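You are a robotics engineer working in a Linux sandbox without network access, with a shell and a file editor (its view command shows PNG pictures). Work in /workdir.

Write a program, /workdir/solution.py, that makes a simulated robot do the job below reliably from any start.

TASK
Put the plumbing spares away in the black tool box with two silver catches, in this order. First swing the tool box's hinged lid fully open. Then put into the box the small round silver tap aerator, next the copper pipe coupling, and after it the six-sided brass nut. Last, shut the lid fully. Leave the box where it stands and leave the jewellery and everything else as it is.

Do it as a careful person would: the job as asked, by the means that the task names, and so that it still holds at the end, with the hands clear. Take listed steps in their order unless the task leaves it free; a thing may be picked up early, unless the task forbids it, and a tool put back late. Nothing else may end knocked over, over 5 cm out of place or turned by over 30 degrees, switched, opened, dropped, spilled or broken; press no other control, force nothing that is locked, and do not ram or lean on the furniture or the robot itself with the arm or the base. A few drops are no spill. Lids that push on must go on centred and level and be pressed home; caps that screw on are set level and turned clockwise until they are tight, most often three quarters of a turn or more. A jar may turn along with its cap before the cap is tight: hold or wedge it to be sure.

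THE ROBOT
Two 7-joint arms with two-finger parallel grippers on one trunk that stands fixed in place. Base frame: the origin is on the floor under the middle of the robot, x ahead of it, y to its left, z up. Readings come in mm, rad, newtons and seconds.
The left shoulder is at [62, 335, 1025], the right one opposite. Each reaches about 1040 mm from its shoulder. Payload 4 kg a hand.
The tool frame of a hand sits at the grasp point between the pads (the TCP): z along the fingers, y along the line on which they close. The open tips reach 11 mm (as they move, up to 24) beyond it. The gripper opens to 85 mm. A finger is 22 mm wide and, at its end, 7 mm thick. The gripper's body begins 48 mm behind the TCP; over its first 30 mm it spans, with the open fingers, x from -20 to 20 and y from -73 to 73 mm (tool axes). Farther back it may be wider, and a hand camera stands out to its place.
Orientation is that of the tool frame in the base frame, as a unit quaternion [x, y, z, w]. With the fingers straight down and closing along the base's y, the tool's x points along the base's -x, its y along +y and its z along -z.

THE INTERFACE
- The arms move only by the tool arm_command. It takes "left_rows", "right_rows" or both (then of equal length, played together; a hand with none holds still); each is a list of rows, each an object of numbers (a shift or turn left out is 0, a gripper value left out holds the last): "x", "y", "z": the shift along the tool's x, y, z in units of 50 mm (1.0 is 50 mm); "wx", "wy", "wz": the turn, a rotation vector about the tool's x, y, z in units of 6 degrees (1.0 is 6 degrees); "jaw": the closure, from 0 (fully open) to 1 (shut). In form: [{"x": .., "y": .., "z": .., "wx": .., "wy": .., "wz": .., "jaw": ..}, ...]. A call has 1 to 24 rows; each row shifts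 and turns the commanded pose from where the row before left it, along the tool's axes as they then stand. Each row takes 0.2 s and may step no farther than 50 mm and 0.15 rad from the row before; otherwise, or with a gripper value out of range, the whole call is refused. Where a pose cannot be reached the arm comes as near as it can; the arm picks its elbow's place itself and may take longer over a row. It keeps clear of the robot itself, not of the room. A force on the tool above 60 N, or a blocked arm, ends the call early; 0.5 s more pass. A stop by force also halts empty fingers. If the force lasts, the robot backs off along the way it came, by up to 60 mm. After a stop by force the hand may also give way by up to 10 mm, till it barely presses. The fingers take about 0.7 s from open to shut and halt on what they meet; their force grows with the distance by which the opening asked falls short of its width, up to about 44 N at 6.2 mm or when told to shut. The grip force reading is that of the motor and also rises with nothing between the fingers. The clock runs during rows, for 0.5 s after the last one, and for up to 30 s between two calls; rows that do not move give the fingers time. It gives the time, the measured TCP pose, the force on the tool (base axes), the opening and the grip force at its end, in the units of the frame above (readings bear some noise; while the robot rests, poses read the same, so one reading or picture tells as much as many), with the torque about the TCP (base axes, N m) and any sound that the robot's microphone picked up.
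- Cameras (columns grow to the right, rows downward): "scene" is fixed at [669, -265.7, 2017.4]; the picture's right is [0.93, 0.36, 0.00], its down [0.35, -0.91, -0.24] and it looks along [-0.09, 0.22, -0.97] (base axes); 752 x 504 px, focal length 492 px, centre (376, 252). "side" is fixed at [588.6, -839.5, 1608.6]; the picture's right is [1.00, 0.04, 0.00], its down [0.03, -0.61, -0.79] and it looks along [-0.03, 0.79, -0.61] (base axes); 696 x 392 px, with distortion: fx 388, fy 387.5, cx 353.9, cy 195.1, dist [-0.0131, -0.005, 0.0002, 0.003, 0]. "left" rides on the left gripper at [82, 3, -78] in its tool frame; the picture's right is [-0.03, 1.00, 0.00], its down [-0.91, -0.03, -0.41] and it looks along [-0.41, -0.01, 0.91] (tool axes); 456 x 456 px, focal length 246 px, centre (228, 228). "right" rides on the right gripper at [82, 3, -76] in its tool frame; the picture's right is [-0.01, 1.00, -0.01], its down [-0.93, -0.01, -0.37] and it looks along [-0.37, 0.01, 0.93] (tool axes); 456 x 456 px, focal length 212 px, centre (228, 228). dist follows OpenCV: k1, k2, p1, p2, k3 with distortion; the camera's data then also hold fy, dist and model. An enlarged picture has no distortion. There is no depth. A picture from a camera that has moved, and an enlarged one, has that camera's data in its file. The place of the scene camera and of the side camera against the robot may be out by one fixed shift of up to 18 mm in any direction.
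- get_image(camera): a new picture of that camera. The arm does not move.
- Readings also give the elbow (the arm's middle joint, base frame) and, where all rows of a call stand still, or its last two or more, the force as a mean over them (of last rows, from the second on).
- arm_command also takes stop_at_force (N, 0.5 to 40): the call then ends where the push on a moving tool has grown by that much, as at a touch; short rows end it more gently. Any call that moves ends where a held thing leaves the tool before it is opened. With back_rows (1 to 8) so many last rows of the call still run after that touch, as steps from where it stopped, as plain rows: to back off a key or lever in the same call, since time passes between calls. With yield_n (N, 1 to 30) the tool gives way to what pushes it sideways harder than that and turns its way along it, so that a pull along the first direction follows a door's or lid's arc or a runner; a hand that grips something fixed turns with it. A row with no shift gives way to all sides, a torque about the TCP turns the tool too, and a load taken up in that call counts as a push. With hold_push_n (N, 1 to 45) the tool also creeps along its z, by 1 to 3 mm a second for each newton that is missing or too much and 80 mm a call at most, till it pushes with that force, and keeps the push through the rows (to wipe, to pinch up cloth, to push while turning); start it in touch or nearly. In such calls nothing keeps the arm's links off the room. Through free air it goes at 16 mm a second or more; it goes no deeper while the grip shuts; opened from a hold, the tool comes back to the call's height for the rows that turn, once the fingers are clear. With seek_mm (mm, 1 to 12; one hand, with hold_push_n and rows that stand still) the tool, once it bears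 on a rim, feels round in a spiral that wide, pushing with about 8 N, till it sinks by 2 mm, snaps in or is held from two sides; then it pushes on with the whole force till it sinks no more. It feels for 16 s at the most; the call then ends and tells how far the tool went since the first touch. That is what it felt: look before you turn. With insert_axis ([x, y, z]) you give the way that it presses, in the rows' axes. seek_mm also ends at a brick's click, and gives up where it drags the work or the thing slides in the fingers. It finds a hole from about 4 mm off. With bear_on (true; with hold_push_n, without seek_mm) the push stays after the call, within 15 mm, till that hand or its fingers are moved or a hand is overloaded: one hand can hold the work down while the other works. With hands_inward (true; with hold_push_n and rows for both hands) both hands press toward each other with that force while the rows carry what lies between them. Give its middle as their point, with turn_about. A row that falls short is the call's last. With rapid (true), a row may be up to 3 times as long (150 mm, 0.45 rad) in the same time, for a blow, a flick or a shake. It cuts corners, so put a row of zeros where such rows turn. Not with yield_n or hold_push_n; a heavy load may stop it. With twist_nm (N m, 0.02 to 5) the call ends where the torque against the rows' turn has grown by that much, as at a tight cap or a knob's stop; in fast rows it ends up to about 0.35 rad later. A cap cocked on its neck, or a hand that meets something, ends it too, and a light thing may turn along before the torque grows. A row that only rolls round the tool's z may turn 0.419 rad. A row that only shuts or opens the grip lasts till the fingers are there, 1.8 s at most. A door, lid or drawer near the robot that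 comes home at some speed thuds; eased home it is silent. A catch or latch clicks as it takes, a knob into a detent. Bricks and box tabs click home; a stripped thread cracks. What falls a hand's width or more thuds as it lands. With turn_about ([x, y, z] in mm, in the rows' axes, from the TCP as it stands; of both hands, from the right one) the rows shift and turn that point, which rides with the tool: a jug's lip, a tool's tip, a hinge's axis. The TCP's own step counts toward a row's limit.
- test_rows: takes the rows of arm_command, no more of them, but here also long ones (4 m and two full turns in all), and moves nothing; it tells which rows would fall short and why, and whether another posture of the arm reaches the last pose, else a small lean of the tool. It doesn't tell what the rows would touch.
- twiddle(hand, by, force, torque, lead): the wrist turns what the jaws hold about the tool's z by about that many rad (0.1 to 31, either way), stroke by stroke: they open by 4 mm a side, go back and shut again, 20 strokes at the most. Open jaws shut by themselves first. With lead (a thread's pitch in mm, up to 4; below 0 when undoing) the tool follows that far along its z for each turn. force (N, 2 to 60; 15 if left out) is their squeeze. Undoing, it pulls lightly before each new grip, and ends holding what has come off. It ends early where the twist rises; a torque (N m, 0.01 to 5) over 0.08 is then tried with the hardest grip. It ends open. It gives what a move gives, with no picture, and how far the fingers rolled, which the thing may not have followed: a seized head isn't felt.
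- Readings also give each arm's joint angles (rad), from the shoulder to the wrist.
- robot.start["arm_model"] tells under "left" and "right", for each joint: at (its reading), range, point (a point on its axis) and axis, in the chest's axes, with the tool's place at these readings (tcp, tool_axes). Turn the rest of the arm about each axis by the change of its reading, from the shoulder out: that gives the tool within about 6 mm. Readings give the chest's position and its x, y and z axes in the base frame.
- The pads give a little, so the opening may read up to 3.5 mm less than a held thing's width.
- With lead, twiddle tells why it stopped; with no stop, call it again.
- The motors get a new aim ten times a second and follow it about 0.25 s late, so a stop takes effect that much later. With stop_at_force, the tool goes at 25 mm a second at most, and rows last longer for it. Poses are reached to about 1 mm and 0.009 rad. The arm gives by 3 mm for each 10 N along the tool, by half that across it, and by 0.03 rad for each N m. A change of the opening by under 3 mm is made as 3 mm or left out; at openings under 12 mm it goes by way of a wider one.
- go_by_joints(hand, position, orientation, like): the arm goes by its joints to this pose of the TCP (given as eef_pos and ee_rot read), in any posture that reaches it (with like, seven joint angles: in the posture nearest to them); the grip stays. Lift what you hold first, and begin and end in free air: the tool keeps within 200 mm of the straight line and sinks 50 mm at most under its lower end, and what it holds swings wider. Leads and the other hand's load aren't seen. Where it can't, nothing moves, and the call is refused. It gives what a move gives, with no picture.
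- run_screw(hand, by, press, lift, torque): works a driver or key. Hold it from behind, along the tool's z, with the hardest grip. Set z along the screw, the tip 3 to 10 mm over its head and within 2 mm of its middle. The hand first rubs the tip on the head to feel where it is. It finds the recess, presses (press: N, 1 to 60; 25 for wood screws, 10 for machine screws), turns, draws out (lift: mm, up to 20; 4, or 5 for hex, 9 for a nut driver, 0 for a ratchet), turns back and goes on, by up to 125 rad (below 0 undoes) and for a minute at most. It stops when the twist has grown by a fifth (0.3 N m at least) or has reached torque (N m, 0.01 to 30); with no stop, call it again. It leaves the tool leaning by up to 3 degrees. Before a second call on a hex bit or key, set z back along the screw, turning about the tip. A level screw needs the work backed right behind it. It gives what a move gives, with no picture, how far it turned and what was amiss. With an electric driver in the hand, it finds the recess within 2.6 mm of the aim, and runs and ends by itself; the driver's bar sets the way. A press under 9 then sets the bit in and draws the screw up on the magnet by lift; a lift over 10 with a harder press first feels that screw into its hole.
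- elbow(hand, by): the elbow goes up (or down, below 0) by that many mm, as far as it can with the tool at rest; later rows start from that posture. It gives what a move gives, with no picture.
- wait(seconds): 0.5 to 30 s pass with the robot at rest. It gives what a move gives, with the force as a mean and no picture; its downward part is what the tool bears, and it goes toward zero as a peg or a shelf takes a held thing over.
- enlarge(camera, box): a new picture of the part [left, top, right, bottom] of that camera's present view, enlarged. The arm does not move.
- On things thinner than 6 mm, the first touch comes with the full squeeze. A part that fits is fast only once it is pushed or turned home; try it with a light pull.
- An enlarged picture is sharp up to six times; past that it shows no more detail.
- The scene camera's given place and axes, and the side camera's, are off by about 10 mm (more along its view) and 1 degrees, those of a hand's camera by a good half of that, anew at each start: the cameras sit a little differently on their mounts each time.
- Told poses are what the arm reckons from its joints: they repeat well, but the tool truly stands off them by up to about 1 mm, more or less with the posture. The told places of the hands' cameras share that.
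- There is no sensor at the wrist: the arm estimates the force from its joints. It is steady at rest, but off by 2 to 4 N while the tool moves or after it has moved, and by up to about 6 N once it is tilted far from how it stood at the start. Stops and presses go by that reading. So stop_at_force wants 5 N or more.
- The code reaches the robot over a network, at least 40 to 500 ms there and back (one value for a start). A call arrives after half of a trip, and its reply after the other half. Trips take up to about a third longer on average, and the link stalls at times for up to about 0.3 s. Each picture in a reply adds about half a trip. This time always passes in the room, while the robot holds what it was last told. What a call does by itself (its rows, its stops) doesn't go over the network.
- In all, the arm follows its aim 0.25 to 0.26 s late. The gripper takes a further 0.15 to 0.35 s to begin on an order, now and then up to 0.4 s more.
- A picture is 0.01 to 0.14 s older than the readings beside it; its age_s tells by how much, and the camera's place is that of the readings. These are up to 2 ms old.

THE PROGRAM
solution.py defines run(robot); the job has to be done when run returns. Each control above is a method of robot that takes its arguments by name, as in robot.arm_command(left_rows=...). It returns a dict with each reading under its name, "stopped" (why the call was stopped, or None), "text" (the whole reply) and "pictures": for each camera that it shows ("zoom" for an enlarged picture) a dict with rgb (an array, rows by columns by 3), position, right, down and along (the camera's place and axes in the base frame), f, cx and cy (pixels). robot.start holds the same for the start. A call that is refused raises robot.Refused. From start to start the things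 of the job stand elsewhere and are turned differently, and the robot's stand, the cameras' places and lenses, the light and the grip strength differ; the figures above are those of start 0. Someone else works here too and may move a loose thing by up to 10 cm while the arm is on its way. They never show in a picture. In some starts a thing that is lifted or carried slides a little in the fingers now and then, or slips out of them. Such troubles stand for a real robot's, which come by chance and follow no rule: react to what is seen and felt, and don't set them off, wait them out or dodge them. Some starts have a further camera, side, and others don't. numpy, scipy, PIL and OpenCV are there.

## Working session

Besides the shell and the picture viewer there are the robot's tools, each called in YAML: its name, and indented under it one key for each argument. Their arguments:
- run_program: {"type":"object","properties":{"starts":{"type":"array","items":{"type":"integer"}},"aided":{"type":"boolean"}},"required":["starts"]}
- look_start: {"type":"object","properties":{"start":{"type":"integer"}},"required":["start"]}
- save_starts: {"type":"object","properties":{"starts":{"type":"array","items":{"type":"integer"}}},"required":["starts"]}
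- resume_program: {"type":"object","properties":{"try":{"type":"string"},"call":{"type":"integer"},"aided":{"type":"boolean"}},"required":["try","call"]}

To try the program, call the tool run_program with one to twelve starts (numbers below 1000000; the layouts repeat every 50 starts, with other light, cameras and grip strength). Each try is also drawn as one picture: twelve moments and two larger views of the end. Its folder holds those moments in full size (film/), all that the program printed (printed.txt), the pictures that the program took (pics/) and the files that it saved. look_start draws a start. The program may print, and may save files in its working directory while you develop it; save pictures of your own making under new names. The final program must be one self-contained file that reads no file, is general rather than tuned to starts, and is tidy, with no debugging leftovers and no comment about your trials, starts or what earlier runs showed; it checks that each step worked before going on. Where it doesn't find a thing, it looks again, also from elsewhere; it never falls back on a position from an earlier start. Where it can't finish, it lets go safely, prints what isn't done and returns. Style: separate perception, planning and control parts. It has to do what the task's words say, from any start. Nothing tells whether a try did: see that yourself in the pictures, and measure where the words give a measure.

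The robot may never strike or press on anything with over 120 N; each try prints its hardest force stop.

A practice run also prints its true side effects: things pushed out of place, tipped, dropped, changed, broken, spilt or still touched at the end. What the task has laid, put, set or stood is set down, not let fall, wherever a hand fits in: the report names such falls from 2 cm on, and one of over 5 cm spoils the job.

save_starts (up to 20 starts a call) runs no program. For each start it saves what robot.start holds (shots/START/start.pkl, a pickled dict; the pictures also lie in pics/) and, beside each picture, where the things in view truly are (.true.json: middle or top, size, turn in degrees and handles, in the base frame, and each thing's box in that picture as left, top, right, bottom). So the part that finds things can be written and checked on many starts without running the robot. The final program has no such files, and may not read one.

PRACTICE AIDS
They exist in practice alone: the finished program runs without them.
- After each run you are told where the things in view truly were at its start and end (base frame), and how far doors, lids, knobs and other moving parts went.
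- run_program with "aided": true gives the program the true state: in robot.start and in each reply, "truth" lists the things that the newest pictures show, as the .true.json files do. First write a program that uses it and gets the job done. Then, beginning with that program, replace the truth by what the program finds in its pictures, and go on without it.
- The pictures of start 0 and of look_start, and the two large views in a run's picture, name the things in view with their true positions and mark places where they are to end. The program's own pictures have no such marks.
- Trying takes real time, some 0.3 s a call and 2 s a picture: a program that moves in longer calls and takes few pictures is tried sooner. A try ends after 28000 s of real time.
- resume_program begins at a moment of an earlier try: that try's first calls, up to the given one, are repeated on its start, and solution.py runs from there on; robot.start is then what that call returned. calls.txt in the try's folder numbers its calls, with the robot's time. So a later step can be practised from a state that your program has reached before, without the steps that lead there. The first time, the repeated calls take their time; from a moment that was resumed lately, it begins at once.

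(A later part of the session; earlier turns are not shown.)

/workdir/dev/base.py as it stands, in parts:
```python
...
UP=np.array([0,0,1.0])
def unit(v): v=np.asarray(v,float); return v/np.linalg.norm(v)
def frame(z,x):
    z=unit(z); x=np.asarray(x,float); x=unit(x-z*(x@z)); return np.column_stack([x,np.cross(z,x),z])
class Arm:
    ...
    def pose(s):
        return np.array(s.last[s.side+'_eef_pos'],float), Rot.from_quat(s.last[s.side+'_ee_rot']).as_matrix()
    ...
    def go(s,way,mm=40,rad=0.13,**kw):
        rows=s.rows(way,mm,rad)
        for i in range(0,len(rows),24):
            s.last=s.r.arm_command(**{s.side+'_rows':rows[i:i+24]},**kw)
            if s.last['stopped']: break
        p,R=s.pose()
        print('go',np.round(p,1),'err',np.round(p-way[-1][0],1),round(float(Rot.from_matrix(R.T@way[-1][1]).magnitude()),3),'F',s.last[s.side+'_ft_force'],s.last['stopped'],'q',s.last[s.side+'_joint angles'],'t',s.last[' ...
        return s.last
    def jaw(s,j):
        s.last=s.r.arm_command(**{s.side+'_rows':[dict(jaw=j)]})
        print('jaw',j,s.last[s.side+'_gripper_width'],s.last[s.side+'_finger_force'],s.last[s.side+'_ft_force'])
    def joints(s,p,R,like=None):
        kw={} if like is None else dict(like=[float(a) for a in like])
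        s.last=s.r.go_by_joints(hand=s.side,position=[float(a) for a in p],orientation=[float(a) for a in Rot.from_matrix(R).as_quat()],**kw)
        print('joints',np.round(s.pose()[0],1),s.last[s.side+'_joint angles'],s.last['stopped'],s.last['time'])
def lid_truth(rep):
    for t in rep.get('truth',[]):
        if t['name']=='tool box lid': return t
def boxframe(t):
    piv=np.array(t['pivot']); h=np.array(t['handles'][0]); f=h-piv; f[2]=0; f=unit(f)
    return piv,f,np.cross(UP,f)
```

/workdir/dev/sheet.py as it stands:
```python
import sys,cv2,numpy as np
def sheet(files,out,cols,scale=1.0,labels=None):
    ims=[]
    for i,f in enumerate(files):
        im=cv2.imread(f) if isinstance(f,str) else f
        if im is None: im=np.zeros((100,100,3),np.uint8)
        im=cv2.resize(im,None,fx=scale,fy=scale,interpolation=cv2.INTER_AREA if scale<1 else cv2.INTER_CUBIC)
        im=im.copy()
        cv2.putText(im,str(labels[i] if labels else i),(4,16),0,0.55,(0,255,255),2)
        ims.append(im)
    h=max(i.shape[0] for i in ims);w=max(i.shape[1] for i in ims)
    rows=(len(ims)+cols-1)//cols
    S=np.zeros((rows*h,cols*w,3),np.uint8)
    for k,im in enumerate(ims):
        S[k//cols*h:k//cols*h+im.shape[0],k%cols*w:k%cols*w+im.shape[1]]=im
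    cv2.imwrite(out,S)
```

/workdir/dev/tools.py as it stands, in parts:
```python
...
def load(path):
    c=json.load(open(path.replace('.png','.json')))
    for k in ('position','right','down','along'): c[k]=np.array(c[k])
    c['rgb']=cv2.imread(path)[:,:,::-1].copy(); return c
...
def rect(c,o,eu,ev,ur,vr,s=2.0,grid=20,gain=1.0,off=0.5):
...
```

run_program:
  starts: [2]
  aided: true

```text
start 2: the program ran to its end; ended at 70 s after 41 calls; force stops 0; side effects: none; picture: runs/004_start2/film.png
truly, at the start (base frame, mm): tool box lid middle [727.0, 195.0, 982.0], turned to -0.0 degrees (shut 0.0, open 105.0); scaled tap aerator middle [794.0, -103.0, 825.0], turned 79.0 degrees; copper coupling middle [589.0, -37.0, 824.0], turned 178.0 degrees; brass union nut middle [860.0, -190.0, 821.0], turned -49.0 degrees
truly, at the end (base frame, mm): tool box lid middle [728.0, 195.0, 982.0], turned to -0.0 degrees (shut 0.0, open 105.0); scaled tap aerator middle [794.0, -103.0, 825.0], turned 79.0 degrees; copper coupling middle [589.0, -37.0, 824.0], turned 178.0 degrees; brass union nut middle [860.0, -190.0, 821.0], turned -49.0 degrees; tool box middle [729.0, 195.0, 876.0], turned -94.0 degrees; heated roller set switch middle [981.0, 248.0, 833.0], slid to -0.0 (shut 0.0, open 12.0); night cream jar cap middle [628.0, 242.0, 686.0], turned -17.0 degrees; heated roller set lid middle [1056.0, 167.0, 926.0], turned to -0.0 degrees (shut 0.0, open 100.0); baby things chest top drawer middle [747.0, 277.0, 666.0], slid to 105.3 (shut 0.0, open 532.0); night cream jar middle [628.0, 242.0, 661.0], turned -17.0 degrees; UV steriliser door middle [929.0, -142.0, 901.0], turned to 0.0 degrees (shut 0.0, open 105.0); heated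 roller set middle [1057.0, 166.0, 846.0], turned -98.0 degrees; heated roller middle [1082.0, 87.0, 897.0], turned -4.0 degrees; heated roller middle [1089.0, 137.0, 897.0], turned -4.0 degrees; heated roller middle [1095.0, 187.0, 897.0], turned -4.0 degrees; wax warmer dial middle [970.0, 440.0, 855.0], turned to 0.0 degrees (shut 0.0, open 100.0)
truly, parts that move: tool box lid turns from 0 (shut) to 105 (open) degrees: -0 at the start, -0 to -0 on the way, -0 at the end; heated roller set switch slides from 0 (shut) to 12 (open) mm: -0 at the start, -0 to -0 on the way, -0 at the end; heated roller set lid turns from 0 (shut) to 100 (open) degrees: -0 at the start, -0 to -0 on the way, -0 at the end; baby things chest top drawer slides from 0 (shut) to 532 (open) mm: 105.3 at the start, 105.3 to 105.3 on the way, 105.3 at the end; wax warmer dial turns from 0 (shut) to 100 (open) degrees: 0 at the start, 0 to 0 on the way, 0 at the end; UV steriliser door turns from 0 (shut) to 105 (open) degrees: 0 at the start, 0 to 0 on the way, 0 at the end; weekly pill box Monday lid turns from 0 (shut) to 110 (open) degrees: -0 at the start, -0 to -0 on the way, -0 at the end
.33, 2.025, 1.314] t 37.6
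TOUCH 0 140 110.79999999999995
go [ 682.9  119.1 1050.5] err [-36.3  63.4 -13.5] 0.013 F [0.9, 1.1, -2.4] None q [0.333, 1.072, 0.337, 0.047, -0.328, 2.012, 1.318] t 38.6
go [ 691.1  136.6 1052.1] err [-36.6 -58.9 -11.9] 0.022 F [1.6, -0.5, -1.3] None q [0.304, 1.079, 0.553, 0.019, -0.546, 2.025, 1.342] t 43.2
jaw 0.4 51.1 0.1 [1.6, -0.5, -1.4]
go [ 702.1  156.8 1041.6] err [-25.6 -38.7  16.6] 0.021 F [-0.5, -1.0, -0.2] None q [0.265, 1.094, 0.379, 0.024, -0.379, 2.004, 1.377] t 51.1
jaw 1 0.0 31.6 [0.7, -1.3, -1.6]
go [ 701.9  156.6 1042. ] err [-1.8  0.1 -2.2] 0.017 F [0.8, -1.3, -1.5] None q [0.274, 1.08, 0.387, 0.059, -0.375, 1.986, 1.386] t 54.2
[0.21, 0.09, -0.01] 0.0 []
   lid (-0.0, [835.0, 189.0, 939.0], [728.0, 195.0, 982.0], [[622.0, 202.0, 945.0]])
go [ 701.9  156.6 1042. ] err [-3.7  0.2 -4.4] 0.035 F [0.8, -1.3, -1.6] None q [0.274, 1.08, 0.387, 0.059, -0.375, 1.986, 1.386] t 55.6
[0.22, 0.1, -0.01] 0.0 []
   lid (-0.0, [835.0, 189.0, 939.0], [728.0, 195.0, 982.0], [[622.0, 202.0, 945.0]])
go [ 701.9  156.6 1042. ] err [-7.5  0.5 -8.7] 0.07 F [0.8, -1.3, -1.6] None q [0.274, 1.08, 0.387, 0.059, -0.375, 1.986, 1.386] t 57.1
[0.22, 0.1, -0.01] 0.0 []
   lid (-0.0, [835.0, 189.0, 939.0], [728.0, 195.0, 982.0], [[622.0, 202.0, 945.0]])
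go [ 701.9  156.6 1042. ] err [-15.6   0.9 -17. ] 0.14 F [0.8, -1.3, -1.7] None q [0.274, 1.08, 0.387, 0.059, -0.375, 1.986, 1.386] t 58.5
[0.22, 0.12, -0.02] 0.0 []
   lid (-0.0, [835.0, 189.0, 939.0], [728.0, 195.0, 982.0], [[622.0, 202.0, 945.0]])
go [ 701.9  156.6 1042. ] err [-28.7   1.8 -28.3] 0.244 F [0.7, -1.3, -1.7] None q [0.274, 1.08, 0.387, 0.059, -0.375, 1.986, 1.386] t 60.1
[0.21, 0.09, -0.01] 0.0 []
   lid (-0.0, [835.0, 189.0, 939.0], [728.0, 195.0, 982.0], [[622.0, 202.0, 945.0]])
go [ 701.9  156.6 1041.9] err [-47.9   2.9 -41.2] 0.384 F [0.7, -1.4, -1.8] None q [0.274, 1.08, 0.387, 0.059, -0.375, 1.986, 1.386] t 61.6
[0.23, 0.09, 0.0] 0.0 []
   lid (-0.0, [835.0, 189.0, 939.0], [728.0, 195.0, 982.0], [[622.0, 202.0, 945.0]])
go [ 701.9  156.6 1042. ] err [-68.7   4.2 -51.1] 0.524 F [0.8, -1.2, -1.7] None q [0.274, 1.08, 0.387, 0.059, -0.375, 1.986, 1.386] t 63.1
[0.21, 0.09, 0.0] 0.0 []
   lid (-0.0, [835.0, 189.0, 939.0], [728.0, 195.0, 982.0], [[622.0, 202.0, 945.0]])
jaw 0.4 50.8 0.1 [0.8, -1.4, -1.6]
   lid (-0.0, [835.0, 189.0, 939.0], [728.0, 195.0, 982.0], [[622.0, 202.0, 945.0]])
   lid (-0.0, [835.0, 189.0, 939.0], [728.0, 195.0, 982.0], [[622.0, 202.0, 945.0]])
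```

```bash
cd /workdir && python3 - <<'E'
import pickle,numpy as np
for s in range(0,30,3):
    d=pickle.load(open(f'shots/{s}/start.pkl','rb'))
    print(s,d['left_eef_pos'],d['left_ee_rot'],d['left_joint angles'],d['right_eef_pos'],d['right_ee_rot'],d['chest position'],d['pictures']['left']['f'],d['pictures']['right']['f'],d['pictures']['side']['position'],d['arm_model']['left']['point'][1])
E
cat >> dev/base.py <<'E'
def skew(a): return np.array([[0,-a[2],a[1]],[a[2],0,-a[0]],[-a[1],a[0],0]])
class Kin:
    def __init__(s,start,side):
        m=start['arm_model'][side]; c=np.array(start['chest position'])
        s.at=np.array(m['at']); s.lim=np.array(m['range']); s.pt=np.array(m['point'])+c
        s.ax=np.array([unit(a) for a in m['axis']]); s.tcp=np.array(m['tcp'])+c; s.R=np.array(m['tool_axes']).T
    def fk(s,q):
        R=np.eye(3); t=np.zeros(3); P=[];A=[]
        for i in range(7):
            P.append(R@s.pt[i]+t); A.append(R@s.ax[i])
            Q=Rot.from_rotvec(s.ax[i]*(q[i]-s.at[i])).as_matrix()
            t=t+R@(s.pt[i]-Q@s.pt[i]); R=R@Q
        return R@s.tcp+t,R@s.R,np.array(P),np.array(A)
E
python3 - <<'E'
import sys; sys.path.insert(0,'dev')
from base import *
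np.set_printoptions(precision=3,suppress=True)
for st in (2,5):
  d=pickle.load(open(f'shots/{st}/start.pkl','rb'))
  for side in ('left','right'):
    k=Kin(d,side); p,R,P,A=k.fk(np.zeros(7)); print(side,p,'\n',R,'\n',np.c_[P,A])
k=Kin(pickle.load(open(f'shots/2/start.pkl','rb')),'left')
print(k.fk([0.274, 1.08, 0.387, 0.059, -0.375, 1.986, 1.386])[0],[701.9,156.6,1042])
print(k.fk([-0.483, 0.969, -1.538, 2.395, 2.032, 1.407, 1.115])[0],[527.4,206.7,939.2])
E
cat > dev/e3.py <<'E'
def run(robot):
    L=Arm(robot,'left'); R=Arm(robot,'right')
    L.go([(np.array([450,200,1150]),frame(-UP,[-1,0,0]))])
    R.last=L.last
    R.joints([450,-200,1200],frame([0,1,-0.4],UP))
    for j in (0,0.5,1):
        L.jaw(j)
        robot.get_image(camera='right')
    L.go([(np.array([450,200,1150]),frame(-UP,[0,-1,0]))])
    for j in (0,0.35,0.5,1):
        L.jaw(j)
        robot.get_image(camera='right')
        robot.get_image(camera='left')
    L.go([(np.array([450,200,1150]),frame(-UP,[0,1,0.0])@Rot.from_rotvec([0,0,1.5]).as_matrix()),(np.array([450,200,1150]),frame(-UP,[0,1,0.0]))])
    robot.get_image(camera='right')
    robot.get_image(camera='side')
E
cat dev/base.py dev/e3.py > solution.py
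```

```text
0 [323.0, 192.2, 1281.6] [0.0, 1.0, -0.001, 0.001] [0.482, 0.042, 0.003, 1.045, 0.0, 2.051, 2.663] [358.6, -114.6, 1259.3] [0.0, 1.0, 0.001, 0.0] [0.0, -0.0, 1024.7] 246.2 211.9 [ 588.6 -839.5 1608.6] [62.5, 334.8, 0.0]
3 [327.9, 183.5, 1252.9] [0.002, 1.0, 0.001, -0.002] [0.463, 0.035, -0.037, 1.154, 0.002, 1.957, 2.646] [364.5, -92.9, 1253.5] [0.0, 1.0, 0.0, 0.0] [0.0, 0.1, 1024.7] 268.5 257.2 [ 953.1 1039.2 1779.1] [62.4, 334.8, 0.0]
6 [342.8, 155.2, 1253.8] [0.0, 1.0, 0.0, 0.001] [0.52, 0.099, -0.037, 1.08, 0.003, 1.96, 2.587] [334.7, -171.7, 1253.6] [0.0, 1.0, 0.0, 0.0] [-0.1, -0.0, 1024.7] 262.0 237.8 [ 267.7 -851.  1983. ] [62.7, 334.7, 0.0]
9 [305.4, 219.6, 1255.8] [0.0, 1.0, 0.0, 0.0] [1.614, -0.152, 0.965, 1.251, 0.136, 1.972, 2.541] [373.5, -44.9, 1255.5] [0.001, 1.0, 0.0, 0.0] [-0.1, 0.1, 1025.0] 232.8 232.5 [1011.9  627.3 1730.6] [65.4, 329.8, 0.0]
12 [355.2, 124.0, 1250.2] [0.0, 1.0, 0.0, 0.0] [0.543, 0.168, -0.086, 1.011, 0.016, 1.962, 2.522] [352.4, -131.2, 1250.3] [0.0, 1.0, 0.0, 0.0] [0.0, 0.1, 1024.9] 214.8 227.9 [ 499.8  958.9 1853.6] [62.8, 334.6, 0.0]
15 [354.0, 127.2, 1263.0] [0.001, 1.0, 0.0, 0.0] [0.51, 0.176, -0.126, 0.958, 0.024, 2.007, 2.52] [337.6, -166.3, 1263.0] [0.001, 1.0, 0.0, 0.0] [0.2, -0.0, 1024.7] 259.1 231.6 [ 991.  -438.4 1773. ] [62.6, 334.7, 0.0]
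18 [354.9, 125.1, 1249.2] [0.0, 1.0, 0.0, 0.0] [0.497, 0.168, -0.141, 1.019, 0.026, 1.957, 2.513] [337.1, -167.2, 1248.5] [0.001, 1.0, 0.0, -0.001] [0.0, -0.1, 1024.8] 223.6 258.6 [ 127.7 -706.5 1997.7] [62.6, 334.7, 0.0]
21 [356.3, 121.0, 1250.2] [0.0, 1.0, 0.0, 0.0] [0.49, 0.18, -0.164, 1.0, 0.031, 1.965, 2.499] [328.9, -183.8, 1250.2] [0.0, 1.0, -0.001, 0.0] [0.2, 0.0, 1024.8] 241.8 223.8 [  94.9 -653.7 2022.7] [62.5, 334.7, 0.0]
24 [276.7, 254.9, 1266.7] [0.0, 1.0, 0.001, 0.0] [1.426, -0.237, 0.735, 1.279, 0.176, 2.035, 2.515] [373.4, -335.4, 1129.4] [0.001, 1.0, 0.0, 0.001] [-0.0, 0.0, 1024.9] 265.1 232.3 [1012.5  571.1 1763.5] [65.3, 330.8, 0.0]
27 [332.8, 175.2, 1255.9] [-0.001, 1.0, 0.0, 0.0] [0.475, 0.058, -0.04, 1.121, 0.002, 1.965, 2.627] [365.1, -90.4, 1256.2] [0.0, 1.0, 0.0, 0.0] [-0.2, -0.0, 1024.8] 258.9 215.9 [ 851.8 -968.2 1810. ] [62.5, 334.8, 0.0]
left [  59.91   328.585 2069.499] 
 [[-1.  0. -0.]
 [-0. -1.  0.]
 [-0.  0.  1.]] 
 [[  60.     330.     896.5      0.       0.      -1.   ]
 [  59.961  335.371 1024.9     -0.       1.       0.   ]
 [  59.992  341.795 1235.326   -0.      -0.       1.   ]
 [  59.962  335.388 1445.648   -0.       1.      -0.   ]
 [  59.935  328.965 1654.091   -0.      -0.       1.   ]
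 [  59.91   328.81  1759.999   -0.       1.      -0.   ]
 [  59.882  328.612 1927.499   -0.       0.       1.   ]]
right [  60.071 -328.702 2069.535] 
 [[-1.  0. -0.]
 [-0. -1. -0.]
 [-0. -0.  1.]] 
 [[  60.    -330.     896.5      0.       0.       1.   ]
 [  60.019 -335.331 1024.9     -0.       1.       0.   ]
 [  59.996 -341.737 1235.27     0.      -0.      -1.   ]
 [  60.009 -335.404 1445.658   -0.       1.       0.   ]
 [  59.956 -328.985 1654.092    0.       0.      -1.   ]
 [  59.945 -328.817 1760.031    0.       1.       0.   ]
 [  60.019 -328.677 1927.534    0.       0.      -1.   ]]
left [  59.978  328.376 2069.185] 
 [[-1.  0. -0.]
 [ 0. -1. -0.]
 [-0. -0.  1.]] 
 [[  60.1    329.9    896.2      0.       0.      -1.   ]
 [  60.098  335.271 1024.6     -0.       1.       0.   ]
 [  60.116  341.708 1234.95    -0.      -0.       1.   ]
 [  60.082  335.253 1445.366    0.       1.       0.   ]
 [  60.033  328.901 1653.799   -0.       0.       1.   ]
 [  60.073  328.738 1759.685    0.       1.       0.   ]
 [  59.997  328.481 1927.085   -0.      -0.       1.   ]]
right [  60.083 -328.672 2069.252] 
 [[-1.  0.  0.]
 [-0. -1.  0.]
 [ 0.  0.  1.]] 
 [[  60.1   -330.1    896.2      0.       0.       1.   ]
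 [  60.089 -335.46  1024.6     -0.       1.       0.   ]
 [  60.103 -341.873 1234.954    0.      -0.      -1.   ]
 [  60.042 -335.461 1445.338   -0.       1.       0.   ]
 [  60.016 -329.095 1653.824    0.      -0.      -1.   ]
 [  60.003 -328.937 1759.751    0.       1.       0.   ]
 [  60.035 -328.702 1927.251   -0.      -0.      -1.   ]]
[ 701.728  157.005 1042.323] [701.9, 156.6, 1042]
[527.022 206.014 939.412] [527.4, 206.7, 939.2]
```

run_program:
  starts: [2]

```text
start 2: the program ran to its end; ended at 33 s after 25 calls; force stops 0; side effects: none; picture: runs/005_start2/film.png
truly, at the start (base frame, mm): tool box lid middle [727.0, 195.0, 982.0], turned to -0.0 degrees (shut 0.0, open 105.0); scaled tap aerator middle [794.0, -103.0, 825.0], turned 79.0 degrees; copper coupling middle [589.0, -37.0, 824.0], turned 178.0 degrees; brass union nut middle [860.0, -190.0, 821.0], turned -49.0 degrees
truly, at the end (base frame, mm): tool box lid middle [727.0, 195.0, 982.0], turned to -0.0 degrees (shut 0.0, open 105.0); scaled tap aerator middle [794.0, -103.0, 825.0], turned 79.0 degrees; copper coupling middle [589.0, -37.0, 824.0], turned 178.0 degrees; brass union nut middle [860.0, -190.0, 821.0], turned -49.0 degrees; tool box middle [728.0, 195.0, 876.0], turned -94.0 degrees; weekly pill box Monday lid middle [683.0, -264.0, 837.0], turned to -0.0 degrees (shut 0.0, open 110.0); weekly pill box Tuesday lid middle [687.0, -289.0, 842.0], turned to 15.6 degrees (shut 0.0, open 110.0); weekly pill box Wednesday lid middle [689.0, -315.0, 837.0], turned to -0.0 degrees (shut 0.0, open 110.0)
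truly, parts that move: tool box lid turns from 0 (shut) to 105 (open) degrees: -0 at the start, -0 to -0 on the way, -0 at the end; weekly pill box Monday lid turns from 0 (shut) to 110 (open) degrees: -0 at the start, -0 to -0 on the way, -0 at the end; weekly pill box Tuesday lid turns from 0 (shut) to 110 (open) degrees: 15.6 at the start, 15.6 to 15.6 on the way, 15.6 at the end; weekly pill box Wednesday lid turns from 0 (shut) to 110 (open) degrees: -0 at the start, -0 to -0 on the way, -0 at the end
go [ 449.1  201.1 1150.1] err [-0.9  1.1  0.1] 0.003 F [-0.1, 0.9, -0.8] None q [0.264, 0.236, -0.072, 1.255, 0.016, 1.655, 2.81] t 1.7
joints [ 449.5 -200.2 1199.5] [-0.747, 0.347, -0.494, 1.62, -0.967, 1.63, 1.981] None 5.6
jaw 0 85.0 0.1 [0.1, 1.2, -3.5]
jaw 0.5 42.3 0.1 [0.2, 1.1, -3.5]
jaw 1 0.0 29.6 [0.2, 1.1, -3.4]
go [ 450.   199.9 1150.6] err [ 0.  -0.1  0.6] 0.008 F [0.2, 0.8, -0.9] None q [0.401, 0.23, 0.115, 1.258, -0.03, 1.653, 1.274] t 15.1
jaw 0 85.0 0.0 [0.3, 0.8, -0.9]
jaw 0.35 55.3 0.0 [0.3, 0.8, -0.8]
jaw 0.5 43.0 0.1 [0.3, 0.9, -0.9]
jaw 1 0.0 31.1 [0.4, 0.8, -0.9]
go [ 449.8  199.9 1150.6] err [-0.2 -0.1  0.6] 0.007 F [-0.6, -1.0, 0.9] None q [0.763, 0.248, 0.613, 1.272, -0.138, 1.662, -1.744] t 32.1
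```

```bash
cd /workdir && python3 - <<'E'
import sys; sys.path.insert(0,'dev')
from tools import *; from base import *
fs=sorted(glob.glob('runs/005_start2/pics/*_right.png'))[1:]
print(fs)
T=np.array([450,200,1150.6])
ims=[rect(load(f),T,np.array([1.,0,0]),-UP,(-130,130),(-340,40),1.5,gain=1.8) for f in [fs[0],fs[3],fs[4],fs[5],fs[6],fs[7]]]
sheet(ims,'view/a.png',3)
E
```

```text
['runs/005_start2/pics/005_right.png', 'runs/005_start2/pics/007_right.png', 'runs/005_start2/pics/010_right.png', 'runs/005_start2/pics/014_right.png', 'runs/005_start2/pics/017_right.png', 'runs/005_start2/pics/020_right.png', 'runs/005_start2/pics/024_right.png', 'runs/005_start2/pics/029_right.png']
```

View /workdir/view/a.png

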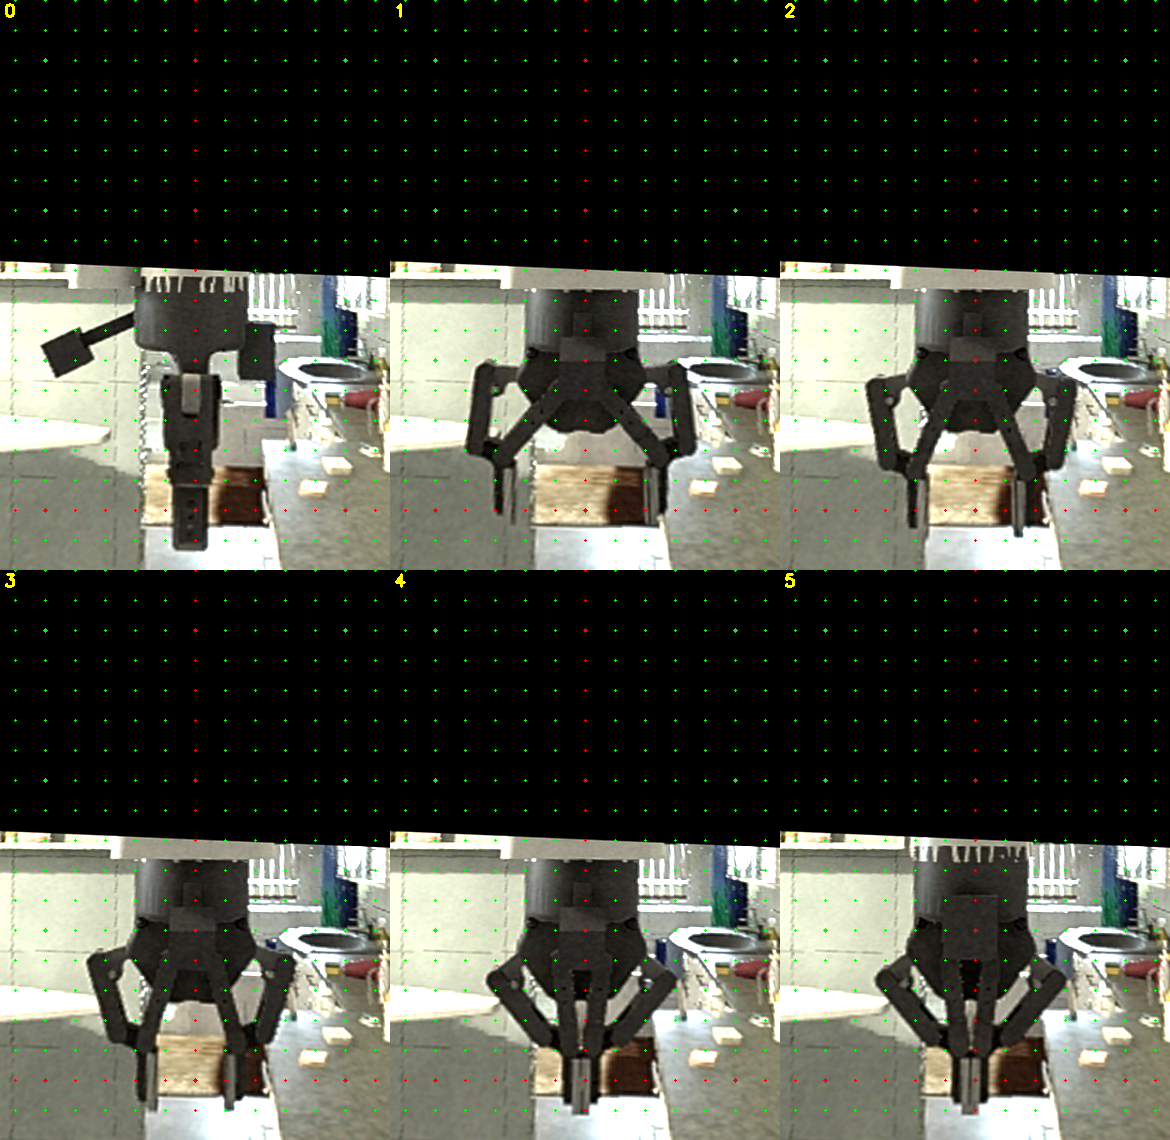

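```bash
cd /workdir && cat > dev/e2.py <<'E'
def run(robot):
    t=lid_truth(robot.start); piv,f,a=boxframe(t)
    L=Arm(robot,'left')
    c=piv+f*106.5
    z=-UP*np.cos(0.3)-f*np.sin(0.3)
    D=frame(z,a if a[1]<0 else -a)
    def ang():
        r=robot.get_image(camera='side'); t=lid_truth(r); print('   lid',t and (t['now'],t['pivot'],t['centre'],t['handles']))
    L.go([(np.array([450,190,1150]),frame(-UP,[-1,0,0])),(c+[0,0,125],D)])
    L.jaw(1)
    for df,da in [(0,0),(55,0),(85,0),(0,140)]:
        p=c+f*df+a*da-z*24
        L.go([(p+[0,0,100],D)])
        L.go([(p+[0,0,40],D)],stop_at_force=6)
        print('TOUCH',df,da,(L.pose()[0]+z*24)[2]-piv[2])
        L.go([(p+[0,0,100],D)])
    L.go([(c+[0,0,110]-z*15,D)])
    L.jaw(0.4)
    robot.get_image(camera='left')
    g=c+[0,0,79]
    L.go([(g-z*15,D)],stop_at_force=8)
    robot.get_image(camera='left')
    L.jaw(1)
    p0,R0=L.pose()
    ax=np.cross(f,UP)
    def arc(th):
        Q=Rot.from_rotvec(ax*np.radians(th)).as_matrix(); return piv+Q@(p0-piv),R0
    for th in (1,2,4,8,14,22,30):
        L.go([arc(th)]); print(L.last['left_moment'],L.last['left_gripper_width'],[l for l in L.last['text'].split('\n') if 'sound' in l or 'hear' in l]); ang()
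    robot.get_image(camera='left')
    L.jaw(0.4); ang()
    print(L.last['text'])
    robot.wait(seconds=3); ang()
E
cat dev/base.py dev/e2.py > solution.py
```

```text
(no output)
```

run_program:
  starts: [2]
  aided: true

```text
start 2: the program ran to its end; ended at 54 s after 39 calls; force stops 0; side effects: none; picture: runs/006_start2/film.png
truly, at the start (base frame, mm): tool box lid middle [727.0, 195.0, 982.0], turned to -0.0 degrees (shut 0.0, open 105.0); scaled tap aerator middle [794.0, -103.0, 825.0], turned 79.0 degrees; copper coupling middle [589.0, -37.0, 824.0], turned 178.0 degrees; brass union nut middle [860.0, -190.0, 821.0], turned -49.0 degrees
truly, at the end (base frame, mm): tool box lid middle [734.0, 195.0, 982.0], turned to -0.0 degrees (shut 0.0, open 105.0); scaled tap aerator middle [794.0, -103.0, 825.0], turned 79.0 degrees; copper coupling middle [589.0, -37.0, 824.0], turned 178.0 degrees; brass union nut middle [860.0, -190.0, 821.0], turned -49.0 degrees; tool box middle [735.0, 195.0, 876.0], turned -94.0 degrees; heated roller set lid middle [1056.0, 167.0, 926.0], turned to -0.0 degrees (shut 0.0, open 100.0); heated roller set switch middle [981.0, 248.0, 833.0], slid to -0.0 (shut 0.0, open 12.0); tin of wax middle [883.0, 408.0, 852.0], turned -94.0 degrees; heated roller middle [1089.0, 137.0, 897.0], turned -4.0 degrees; heated roller middle [1095.0, 187.0, 897.0], turned -4.0 degrees; heated roller set middle [1057.0, 166.0, 846.0], turned -98.0 degrees; heated roller middle [1082.0, 87.0, 897.0], turned -4.0 degrees; heated roller middle [1102.0, 236.0, 897.0], turned -4.0 degrees; wax warmer dial middle [970.0, 440.0, 855.0], turned to 0.0 degrees (shut 0.0, open 100.0); UV steriliser door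 middle [929.0, -142.0, 901.0], turned to 0.0 degrees (shut 0.0, open 105.0); night cream jar cap middle [628.0, 242.0, 686.0], turned -17.0 degrees
truly, parts that move: tool box lid turns from 0 (shut) to 105 (open) degrees: -0 at the start, -0 to -0 on the way, -0 at the end; heated roller set switch slides from 0 (shut) to 12 (open) mm: -0 at the start, -0 to -0 on the way, -0 at the end; heated roller set lid turns from 0 (shut) to 100 (open) degrees: -0 at the start, -0 to -0 on the way, -0 at the end; wax warmer dial turns from 0 (shut) to 100 (open) degrees: 0 at the start, 0 to 0 on the way, 0 at the end; baby things chest top drawer slides from 0 (shut) to 532 (open) mm: 105.3 at the start, 105.3 to 105.3 on the way, 105.3 at the end; UV steriliser door turns from 0 (shut) to 105 (open) degrees: 0 at the start, 0 to 0 on the way, 0 at the end; weekly pill box Monday lid turns from 0 (shut) to 110 (open) degrees: -0 at the start, -0 to -0 on the way, -0 at the end; weekly pill box Tuesday lid turns from 0 (shut) to 110 (open) degrees: 15.6 at the start, 15.6 to 15.6 on the way, 15.6 at the end
] 0.002 F [0.5, -1.2, -0.9] None q [0.267, 0.716, 0.124, 0.885, -0.049, 1.25, 1.457] t 38.7
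[0.13, 0.02, 0.17] 0.0 []
   lid (-0.0, [841.0, 188.0, 939.0], [734.0, 195.0, 982.0], [[628.0, 202.0, 945.0]])
go [ 727.5  196.3 1043.4] err [-0.8  0.6  0.6] 0.002 F [1.5, 1.4, 1.0] None q [0.265, 0.717, 0.122, 0.864, -0.049, 1.271, 1.457] t 40.2
[-0.15, 0.23, -0.11] 0.0 []
   lid (-0.0, [841.0, 188.0, 939.0], [734.0, 195.0, 982.0], [[628.0, 202.0, 945.0]])
go [ 736.5  195.2 1049.7] err [ 0.7 -0.  -0.3] 0.002 F [0.4, 0.1, 0.6] None q [0.258, 0.747, 0.122, 0.785, -0.052, 1.318, 1.459] t 41.6
[-0.01, 0.06, 0.14] 0.0 []
   lid (-0.0, [841.0, 188.0, 939.0], [734.0, 195.0, 982.0], [[628.0, 202.0, 945.0]])
go [ 747.9  194.6 1059.2] err [ 0.   0.1 -0.5] 0.0 F [-0.1, -1.2, -0.4] None q [0.25, 0.789, 0.122, 0.672, -0.056, 1.389, 1.459] t 43.0
[0.07, 0.04, 0.28] 0.0 []
   lid (-0.0, [841.0, 188.0, 939.0], [734.0, 195.0, 982.0], [[628.0, 202.0, 945.0]])
go [ 764.5  193.3 1071.7] err [-1.  -0.1  1.2] 0.002 F [0.7, 2.5, -3.1] None q [0.234, 0.871, 0.12, 0.469, -0.063, 1.51, 1.459] t 44.5
[-0.37, -0.04, -0.07] 0.0 []
   lid (-0.0, [841.0, 188.0, 939.0], [734.0, 195.0, 982.0], [[628.0, 202.0, 945.0]])
go [ 784.3  192.3 1078.4] err [-0.1  0.1 -0.4] 0.008 F [0.0, 1.2, 0.1] None q [0.202, 1.058, 0.136, 0.035, -0.099, 1.751, 1.44] t 46.5
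[-0.02, -0.07, -0.04] 0.0 []
   lid (-0.0, [841.0, 188.0, 939.0], [734.0, 195.0, 982.0], [[628.0, 202.0, 945.0]])
jaw 0.4 50.8 0.1 [-0.3, 1.6, -0.6]
   lid (-0.0, [841.0, 188.0, 939.0], [734.0, 195.0, 982.0], [[628.0, 202.0, 945.0]])
time: 49.2
left_eef_pos: [784.2, 192.2, 1078.4]
left_ee_rot: [-0.679, 0.719, -0.111, 0.099]
left_ft_force: [-0.3, 1.6, -0.6]
left_mean force: [-0.36, 1.61, -0.58]
left_moment: [-0.1, -0.14, -0.01]
left_gripper_width: 50.8
left_finger_force: 0.1
left_joint angles: [0.202, 1.058, 0.136, 0.035, -0.099, 1.751, 1.44]
left_elbow: [421.0, 261.1, 1230.0]
right_eef_pos: [346.8, -145.5, 1261.6]
right_ee_rot: [0.0, 1.0, 0.001, -0.002]
right_ft_force: [2.3, 0.1, 1.6]
right_mean force: [2.34, 0.2, 1.54]
right_moment: [-0.03, 0.43, 0.21]
right_gripper_width: 85.0
right_finger_force: 0.1
right_joint angles: [0.401, 0.14, -0.213, 1.009, 0.028, 1.997, 2.541]
right_elbow: [115.0, -313.1, 1441.9]
left joints allow a turn about the tool's z of: [1.571, -4.363]
chest position: [0.0, 0.0, 1024.9]
chest axes: [[1.0, 0.0, 0.0], [0.0, 1.0, 0.0], [0.0, 0.0, 1.0]]
   lid (-0.0, [841.0, 188.0, 939.0], [734.0, 195.0, 982.0], [[628.0, 202.0, 945.0]])
```

```bash
cd /workdir && cut -c1-170 $(ls -d runs/*|tail -1)/printed.txt | grep -v '^right\|^chest'
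```

```text
go [ 727.2  196.9 1065.7] err [-0.5  1.4  1.7] 0.001 F [0.2, 0.3, -0.1] None q [0.312, 0.717, 0.251, 0.801, -0.143, 1.34, 1.497] t 4.6
jaw 1 0.0 29.2 [-0.3, 0.8, -1.9]
go [ 720.5  195.2 1061.5] err [-0.1 -0.7 -0.4] 0.002 F [0.0, -0.5, -0.9] None q [0.321, 0.696, 0.251, 0.852, -0.138, 1.311, 1.496] t 8.3
go [ 720.3  195.7 1036.7] err [-0.3 -0.2 34.8] 0.002 F [-0.7, 0.6, 0.1] stopped in row 2 (left hand): the force on the tool changed by as much as was asked; the commanded
TOUCH 0 0 74.77192426098554
go [ 720.9  196.1 1061.1] err [ 0.3  0.2 -0.8] 0.002 F [0.6, 0.5, -1.6] None q [0.316, 0.696, 0.241, 0.853, -0.131, 1.307, 1.494] t 11.5
go [ 665.6  199.  1062.5] err [-0.1 -0.3  0.6] 0.007 F [2.4, 1.2, -0.5] None q [0.365, 0.536, 0.237, 1.136, -0.093, 1.176, 1.477] t 12.6
go [ 665.4  200.  1018.1] err [-0.3  0.7 16.2] 0.004 F [1.1, 0.1, 0.7] stopped in row 2 (left hand): the force on the tool changed by as much as was asked; the commanded 
TOUCH 55 0 56.17192426098552
go [ 665.9  198.9 1061.8] err [ 0.2 -0.4 -0.1] 0.007 F [1.4, 0.2, 0.0] None q [0.351, 0.545, 0.218, 1.119, -0.086, 1.197, 1.471] t 17.1
go [ 635.6  201.3 1061.2] err [-0.2  0.2 -0.7] 0.004 F [2.3, 2.4, -0.8] None q [0.379, 0.464, 0.218, 1.257, -0.058, 1.133, 1.452] t 18.1
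go [ 636.1  200.9 1018.2] err [ 0.3 -0.2 16.3] 0.004 F [0.7, -0.2, 0.5] stopped in row 2 (left hand): the force on the tool changed by as much as was asked; the commanded
TOUCH 85 0 56.27192426098554
go [ 635.7  201.7 1062.3] err [-0.1  0.6  0.4] 0.009 F [0.7, -0.2, -1.0] None q [0.368, 0.461, 0.202, 1.257, -0.051, 1.131, 1.438] t 22.1
go [ 711.9   55.6 1061.7] err [-0.2 -0.6 -0.2] 0.005 F [1.6, 1.5, -1.1] None q [0.494, 0.834, 0.185, 0.578, -0.047, 1.456, 1.241] t 23.9
go [ 711.7   55.6 1018.3] err [-0.4 -0.6 16.4] 0.004 F [3.5, -1.0, 1.0] stopped in row 2 (left hand): the force on the tool changed by as much as was asked; the commanded
TOUCH 0 140 56.37192426098545
go [ 712.3   56.9 1060.8] err [ 0.2  0.7 -1.1] 0.005 F [1.5, 0.3, -1.7] None q [0.489, 0.831, 0.171, 0.588, -0.035, 1.445, 1.241] t 28.2
go [ 723.3  194.6 1064.6] err [ 0.  -1.2  1.3] 0.007 F [1.1, 1.3, -0.2] None q [0.274, 0.7, 0.131, 0.829, -0.049, 1.316, 1.457] t 29.8
jaw 0.4 51.1 0.1 [-0.3, 0.0, -0.7]
go [ 724.1  196.1 1032.8] err [0.8 0.3 0.5] 0.006 F [1.2, 0.8, -0.3] None q [0.269, 0.707, 0.124, 0.915, -0.049, 1.229, 1.457] t 34.0
jaw 1 0.0 31.5 [-5.3, 2.2, 4.4]
go [ 723.6  195.7 1036.1] err [ 0.6 -0.3 -1.1] 0.003 F [-3.2, 0.1, 2.4] None q [0.269, 0.709, 0.124, 0.901, -0.049, 1.243, 1.456] t 37.3
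[0.04, -0.05, 0.14] 0.0 []
   lid (-0.0, [841.0, 188.0, 939.0], [734.0, 195.0, 982.0], [[628.0, 202.0, 945.0]])
go [ 726.7  195.7 1037. ] err [ 2.  -0.2 -2.1] 0.002 F [0.5, -1.2, -0.9] None q [0.267, 0.716, 0.124, 0.885, -0.049, 1.25, 1.457] t 38.7
[0.13, 0.02, 0.17] 0.0 []
   lid (-0.0, [841.0, 188.0, 939.0], [734.0, 195.0, 982.0], [[628.0, 202.0, 945.0]])
go [ 727.5  196.3 1043.4] err [-0.8  0.6  0.6] 0.002 F [1.5, 1.4, 1.0] None q [0.265, 0.717, 0.122, 0.864, -0.049, 1.271, 1.457] t 40.2
[-0.15, 0.23, -0.11] 0.0 []
   lid (-0.0, [841.0, 188.0, 939.0], [734.0, 195.0, 982.0], [[628.0, 202.0, 945.0]])
go [ 736.5  195.2 1049.7] err [ 0.7 -0.  -0.3] 0.002 F [0.4, 0.1, 0.6] None q [0.258, 0.747, 0.122, 0.785, -0.052, 1.318, 1.459] t 41.6
[-0.01, 0.06, 0.14] 0.0 []
   lid (-0.0, [841.0, 188.0, 939.0], [734.0, 195.0, 982.0], [[628.0, 202.0, 945.0]])
go [ 747.9  194.6 1059.2] err [ 0.   0.1 -0.5] 0.0 F [-0.1, -1.2, -0.4] None q [0.25, 0.789, 0.122, 0.672, -0.056, 1.389, 1.459] t 43.0
[0.07, 0.04, 0.28] 0.0 []
   lid (-0.0, [841.0, 188.0, 939.0], [734.0, 195.0, 982.0], [[628.0, 202.0, 945.0]])
go [ 764.5  193.3 1071.7] err [-1.  -0.1  1.2] 0.002 F [0.7, 2.5, -3.1] None q [0.234, 0.871, 0.12, 0.469, -0.063, 1.51, 1.459] t 44.5
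[-0.37, -0.04, -0.07] 0.0 []
   lid (-0.0, [841.0, 188.0, 939.0], [734.0, 195.0, 982.0], [[628.0, 202.0, 945.0]])
go [ 784.3  192.3 1078.4] err [-0.1  0.1 -0.4] 0.008 F [0.0, 1.2, 0.1] None q [0.202, 1.058, 0.136, 0.035, -0.099, 1.751, 1.44] t 46.5
[-0.02, -0.07, -0.04] 0.0 []
   lid (-0.0, [841.0, 188.0, 939.0], [734.0, 195.0, 982.0], [[628.0, 202.0, 945.0]])
jaw 0.4 50.8 0.1 [-0.3, 1.6, -0.6]
   lid (-0.0, [841.0, 188.0, 939.0], [734.0, 195.0, 982.0], [[628.0, 202.0, 945.0]])
time: 49.2
left_eef_pos: [784.2, 192.2, 1078.4]
left_ee_rot: [-0.679, 0.719, -0.111, 0.099]
left_ft_force: [-0.3, 1.6, -0.6]
left_mean force: [-0.36, 1.61, -0.58]
left_moment: [-0.1, -0.14, -0.01]
left_gripper_width: 50.8
left_finger_force: 0.1
left_joint angles: [0.202, 1.058, 0.136, 0.035, -0.099, 1.751, 1.44]
left_elbow: [421.0, 261.1, 1230.0]
left joints allow a turn about the tool's z of: [1.571, -4.363]
   lid (-0.0, [841.0, 188.0, 939.0], [734.0, 195.0, 982.0], [[628.0, 202.0, 945.0]])
```

```bash
cd /workdir && sed -i "s/s.last\['stopped'\],'q',s.last\[s.side+'_joint angles'\],'t',s.last\['time'\])/(s.last['stopped'] or '')[:20],[l[:90] for l in s.last['text'].split('\\\\n') if not l.split(':')[0].replace(' ','_').split('_')[0] in ('time','left','right','chest') or 'reach' in l])/" dev/base.py && cat > dev/e2.py <<'E'
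def run(robot):
    t=lid_truth(robot.start); piv,f,a=boxframe(t)
    L=Arm(robot,'left')
    c=piv+f*106.5
    z=-UP*np.cos(0.3)-f*np.sin(0.3)
    D=frame(z,a if a[1]<0 else -a)
    def ang():
        r=robot.get_image(camera='side'); t=lid_truth(r); print('   lid',t and (t['now'],t['pivot']),L.last['left_moment'],L.last['left_gripper_width'])
    L.go([(np.array([450,190,1150]),frame(-UP,[-1,0,0])),(c+[0,0,125],D)])
    L.jaw(0.55)
    g=c+[0,0,62]
    L.go([(g-z*50,D)])
    L.go([(g-z*23,D)],stop_at_force=8)
    robot.get_image(camera='left')
    L.jaw(1)
    p0,R0=L.pose(); p0=p0+z*19
    ax=np.cross(f,UP)
    def arc(th):
        Q=Rot.from_rotvec(ax*np.radians(th)).as_matrix(); return piv+Q@(p0-piv)-z*19,R0
    for th in (1,2,4,8,14,22):
        L.go([arc(th)]); ang()
    robot.get_image(camera='left')
    L.jaw(0.55); ang()
    robot.wait(seconds=3); ang()
E
cat dev/base.py dev/e2.py > solution.py
```

```text
(no output)
```

run_program:
  starts: [2]
  aided: true

```text
start 2: the program ran to its end; ended at 29 s after 23 calls; force stops 0; side effects: none; picture: runs/007_start2/film.png
truly, at the start (base frame, mm): tool box lid middle [727.0, 195.0, 982.0], turned to -0.0 degrees (shut 0.0, open 105.0); scaled tap aerator middle [794.0, -103.0, 825.0], turned 79.0 degrees; copper coupling middle [589.0, -37.0, 824.0], turned 178.0 degrees; brass union nut middle [860.0, -190.0, 821.0], turned -49.0 degrees
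truly, at the end (base frame, mm): tool box lid middle [758.0, 193.0, 982.0], turned to -0.0 degrees (shut 0.0, open 105.0); scaled tap aerator middle [794.0, -103.0, 825.0], turned 79.0 degrees; copper coupling middle [589.0, -37.0, 824.0], turned 178.0 degrees; brass union nut middle [860.0, -190.0, 821.0], turned -49.0 degrees; tool box middle [760.0, 193.0, 876.0], turned -94.0 degrees; heated roller set switch middle [981.0, 248.0, 833.0], slid to -0.0 (shut 0.0, open 12.0); tin of wax middle [884.0, 409.0, 852.0], turned -93.0 degrees; heated roller set lid middle [1056.0, 167.0, 926.0], turned to -0.0 degrees (shut 0.0, open 100.0); heated roller set middle [1057.0, 166.0, 846.0], turned -98.0 degrees; heated roller middle [1089.0, 137.0, 897.0], turned -4.0 degrees; heated roller middle [1095.0, 187.0, 897.0], turned -4.0 degrees; night cream jar cap middle [628.0, 242.0, 686.0], turned -17.0 degrees; heated roller middle [1082.0, 87.0, 897.0], turned -4.0 degrees; wax warmer dial middle [970.0, 440.0, 855.0], turned to 0.0 degrees (shut 0.0, open 100.0); baby things chest top drawer middle [747.0, 277.0, 666.0], slid to 105.3 (shut 0.0, open 532.0); heated roller middle [1102.0, 236.0, 897.0], turned -4.0 degrees
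truly, parts that move: tool box lid turns from 0 (shut) to 105 (open) degrees: -0 at the start, -0 to 0.1 on the way, -0 at the end; heated roller set switch slides from 0 (shut) to 12 (open) mm: -0 at the start, -0 to -0 on the way, -0 at the end; heated roller set lid turns from 0 (shut) to 100 (open) degrees: -0 at the start, -0 to -0 on the way, -0 at the end; wax warmer dial turns from 0 (shut) to 100 (open) degrees: 0 at the start, 0 to 0 on the way, 0 at the end; baby things chest top drawer slides from 0 (shut) to 532 (open) mm: 105.3 at the start, 105.3 to 105.3 on the way, 105.3 at the end
go [ 727.2  196.9 1065.7] err [-0.5  1.4  1.7] 0.001 F [0.2, 0.3, -0.1]  []
jaw 0.55 38.5 0.0 [0.1, -0.5, 0.4]
go [ 713.   196.  1048.6] err [ 0.1 -0.4 -0.2] 0.001 F [2.1, 0.3, -1.1]  []
go [ 720.9  195.9 1023.1] err [-0.  -0.   0.1] 0.003 F [-0.6, 0.4, 0.9]  []
jaw 1 22.4 38.8 [5.3, -0.3, 2.3]
go [ 722.3  196.1 1024.3] err [-1.4  0.1 -1.8] 0.002 F [2.1, 1.1, -3.7]  []
   lid (0.0, [833.0, 189.0, 939.0]) [-0.4, 0.17, -0.17] 22.4
go [ 723.6  195.4 1024.3] err [-1.3 -0.6 -3.7] 0.007 F [-3.1, -0.7, -9.6]  []
   lid (0.0, [835.0, 188.0, 939.0]) [0.05, -0.27, 0.08] 22.4
go [ 729.1  196.2 1025.4] err [ 1.7  0.4 -6.1] 0.009 F [0.7, 3.1, -16.7]  []
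   lid (0.1, [840.0, 189.0, 941.0]) [-0.45, 0.08, 0.0] 22.4
go [ 732.7  196.  1044.6] err [-0.2  0.5  6.2] 0.003 F [-0.6, -0.5, -15.7]  []
   lid (0.1, [844.0, 189.0, 960.0]) [-0.09, 0.07, -0.03] 22.4
go [ 741.2  195.2 1042.9] err [-0.7  0.3 -5.1] 0.003 F [-0.1, 0.5, -17.5]  []
   lid (0.1, [852.0, 187.0, 950.0]) [-0.26, 0.04, 0.15] 22.4
go [ 756.8  193.3 1026.3] err [  1.5  -0.8 -32.9] 0.041 F [-1.7, 1.0, -12.0] stopped in row 1 (le ['stops so far: 1', 'stopped in row 1 (left hand): the arm was blocked; the commanded pose is now the measured ']
   lid (0.1, [866.0, 186.0, 939.0]) [-0.38, -0.28, 0.14] 22.4
jaw 0.55 38.8 0.1 [-0.3, 0.0, 0.1]
   lid (-0.0, [865.0, 186.0, 939.0]) [0.06, -0.07, 0.2] 38.8
   lid (-0.0, [865.0, 186.0, 939.0]) [0.06, -0.07, 0.2] 38.8
```

```bash
cd /workdir && cat >> dev/base.py <<'E'
def cam_in_tool(start,side):
    c=start['pictures'][side]; R=Rot.from_quat(start[side+'_ee_rot']).as_matrix(); p=np.array(start[side+'_eef_pos'])
    return R.T@(c['position']-p), R.T@np.column_stack([c['right'],c['down'],c['along']])
def cam_pose(start,side,pos,target,down):
    t,C=cam_in_tool(start,side); z=unit(np.asarray(target)-pos); d=np.asarray(down,float); d=unit(d-z*(d@z))
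    R=np.column_stack([np.cross(d,z),d,z])@C.T
    return pos-R@t,R
E
cat > dev/e4.py <<'E'
def run(robot):
    t=lid_truth(robot.start); piv,f,a=boxframe(t)
    R=Arm(robot,'right')
    c=piv+f*106.5
    def view(pos,tg,down,zoom):
        p,Q=cam_pose(robot.start,'right',pos,tg,down)
        try: R.joints(p,Q)
        except robot.Refused as e: print(e); return
        robot.get_image(camera='right')
        h=228/zoom
        robot.enlarge(camera='right',box=[228-h,228-h,228+h,228+h])
    lip=c+f*106+[0,0,6]
    view(lip+a*420+f*25+[0,0,60],lip,-UP,5)
    view(lip+a*400+f*25+[0,0,10],lip,-UP,5)
    view(c+a*420+f*60+[0,0,40],c+a*195-[0,0,20],-UP,1.5)
    view(lip+a*100+f*200+[0,0,60],lip+a*60,-UP,2.5)
E
cat dev/base.py dev/e4.py > solution.py
```

```text
(no output)
```

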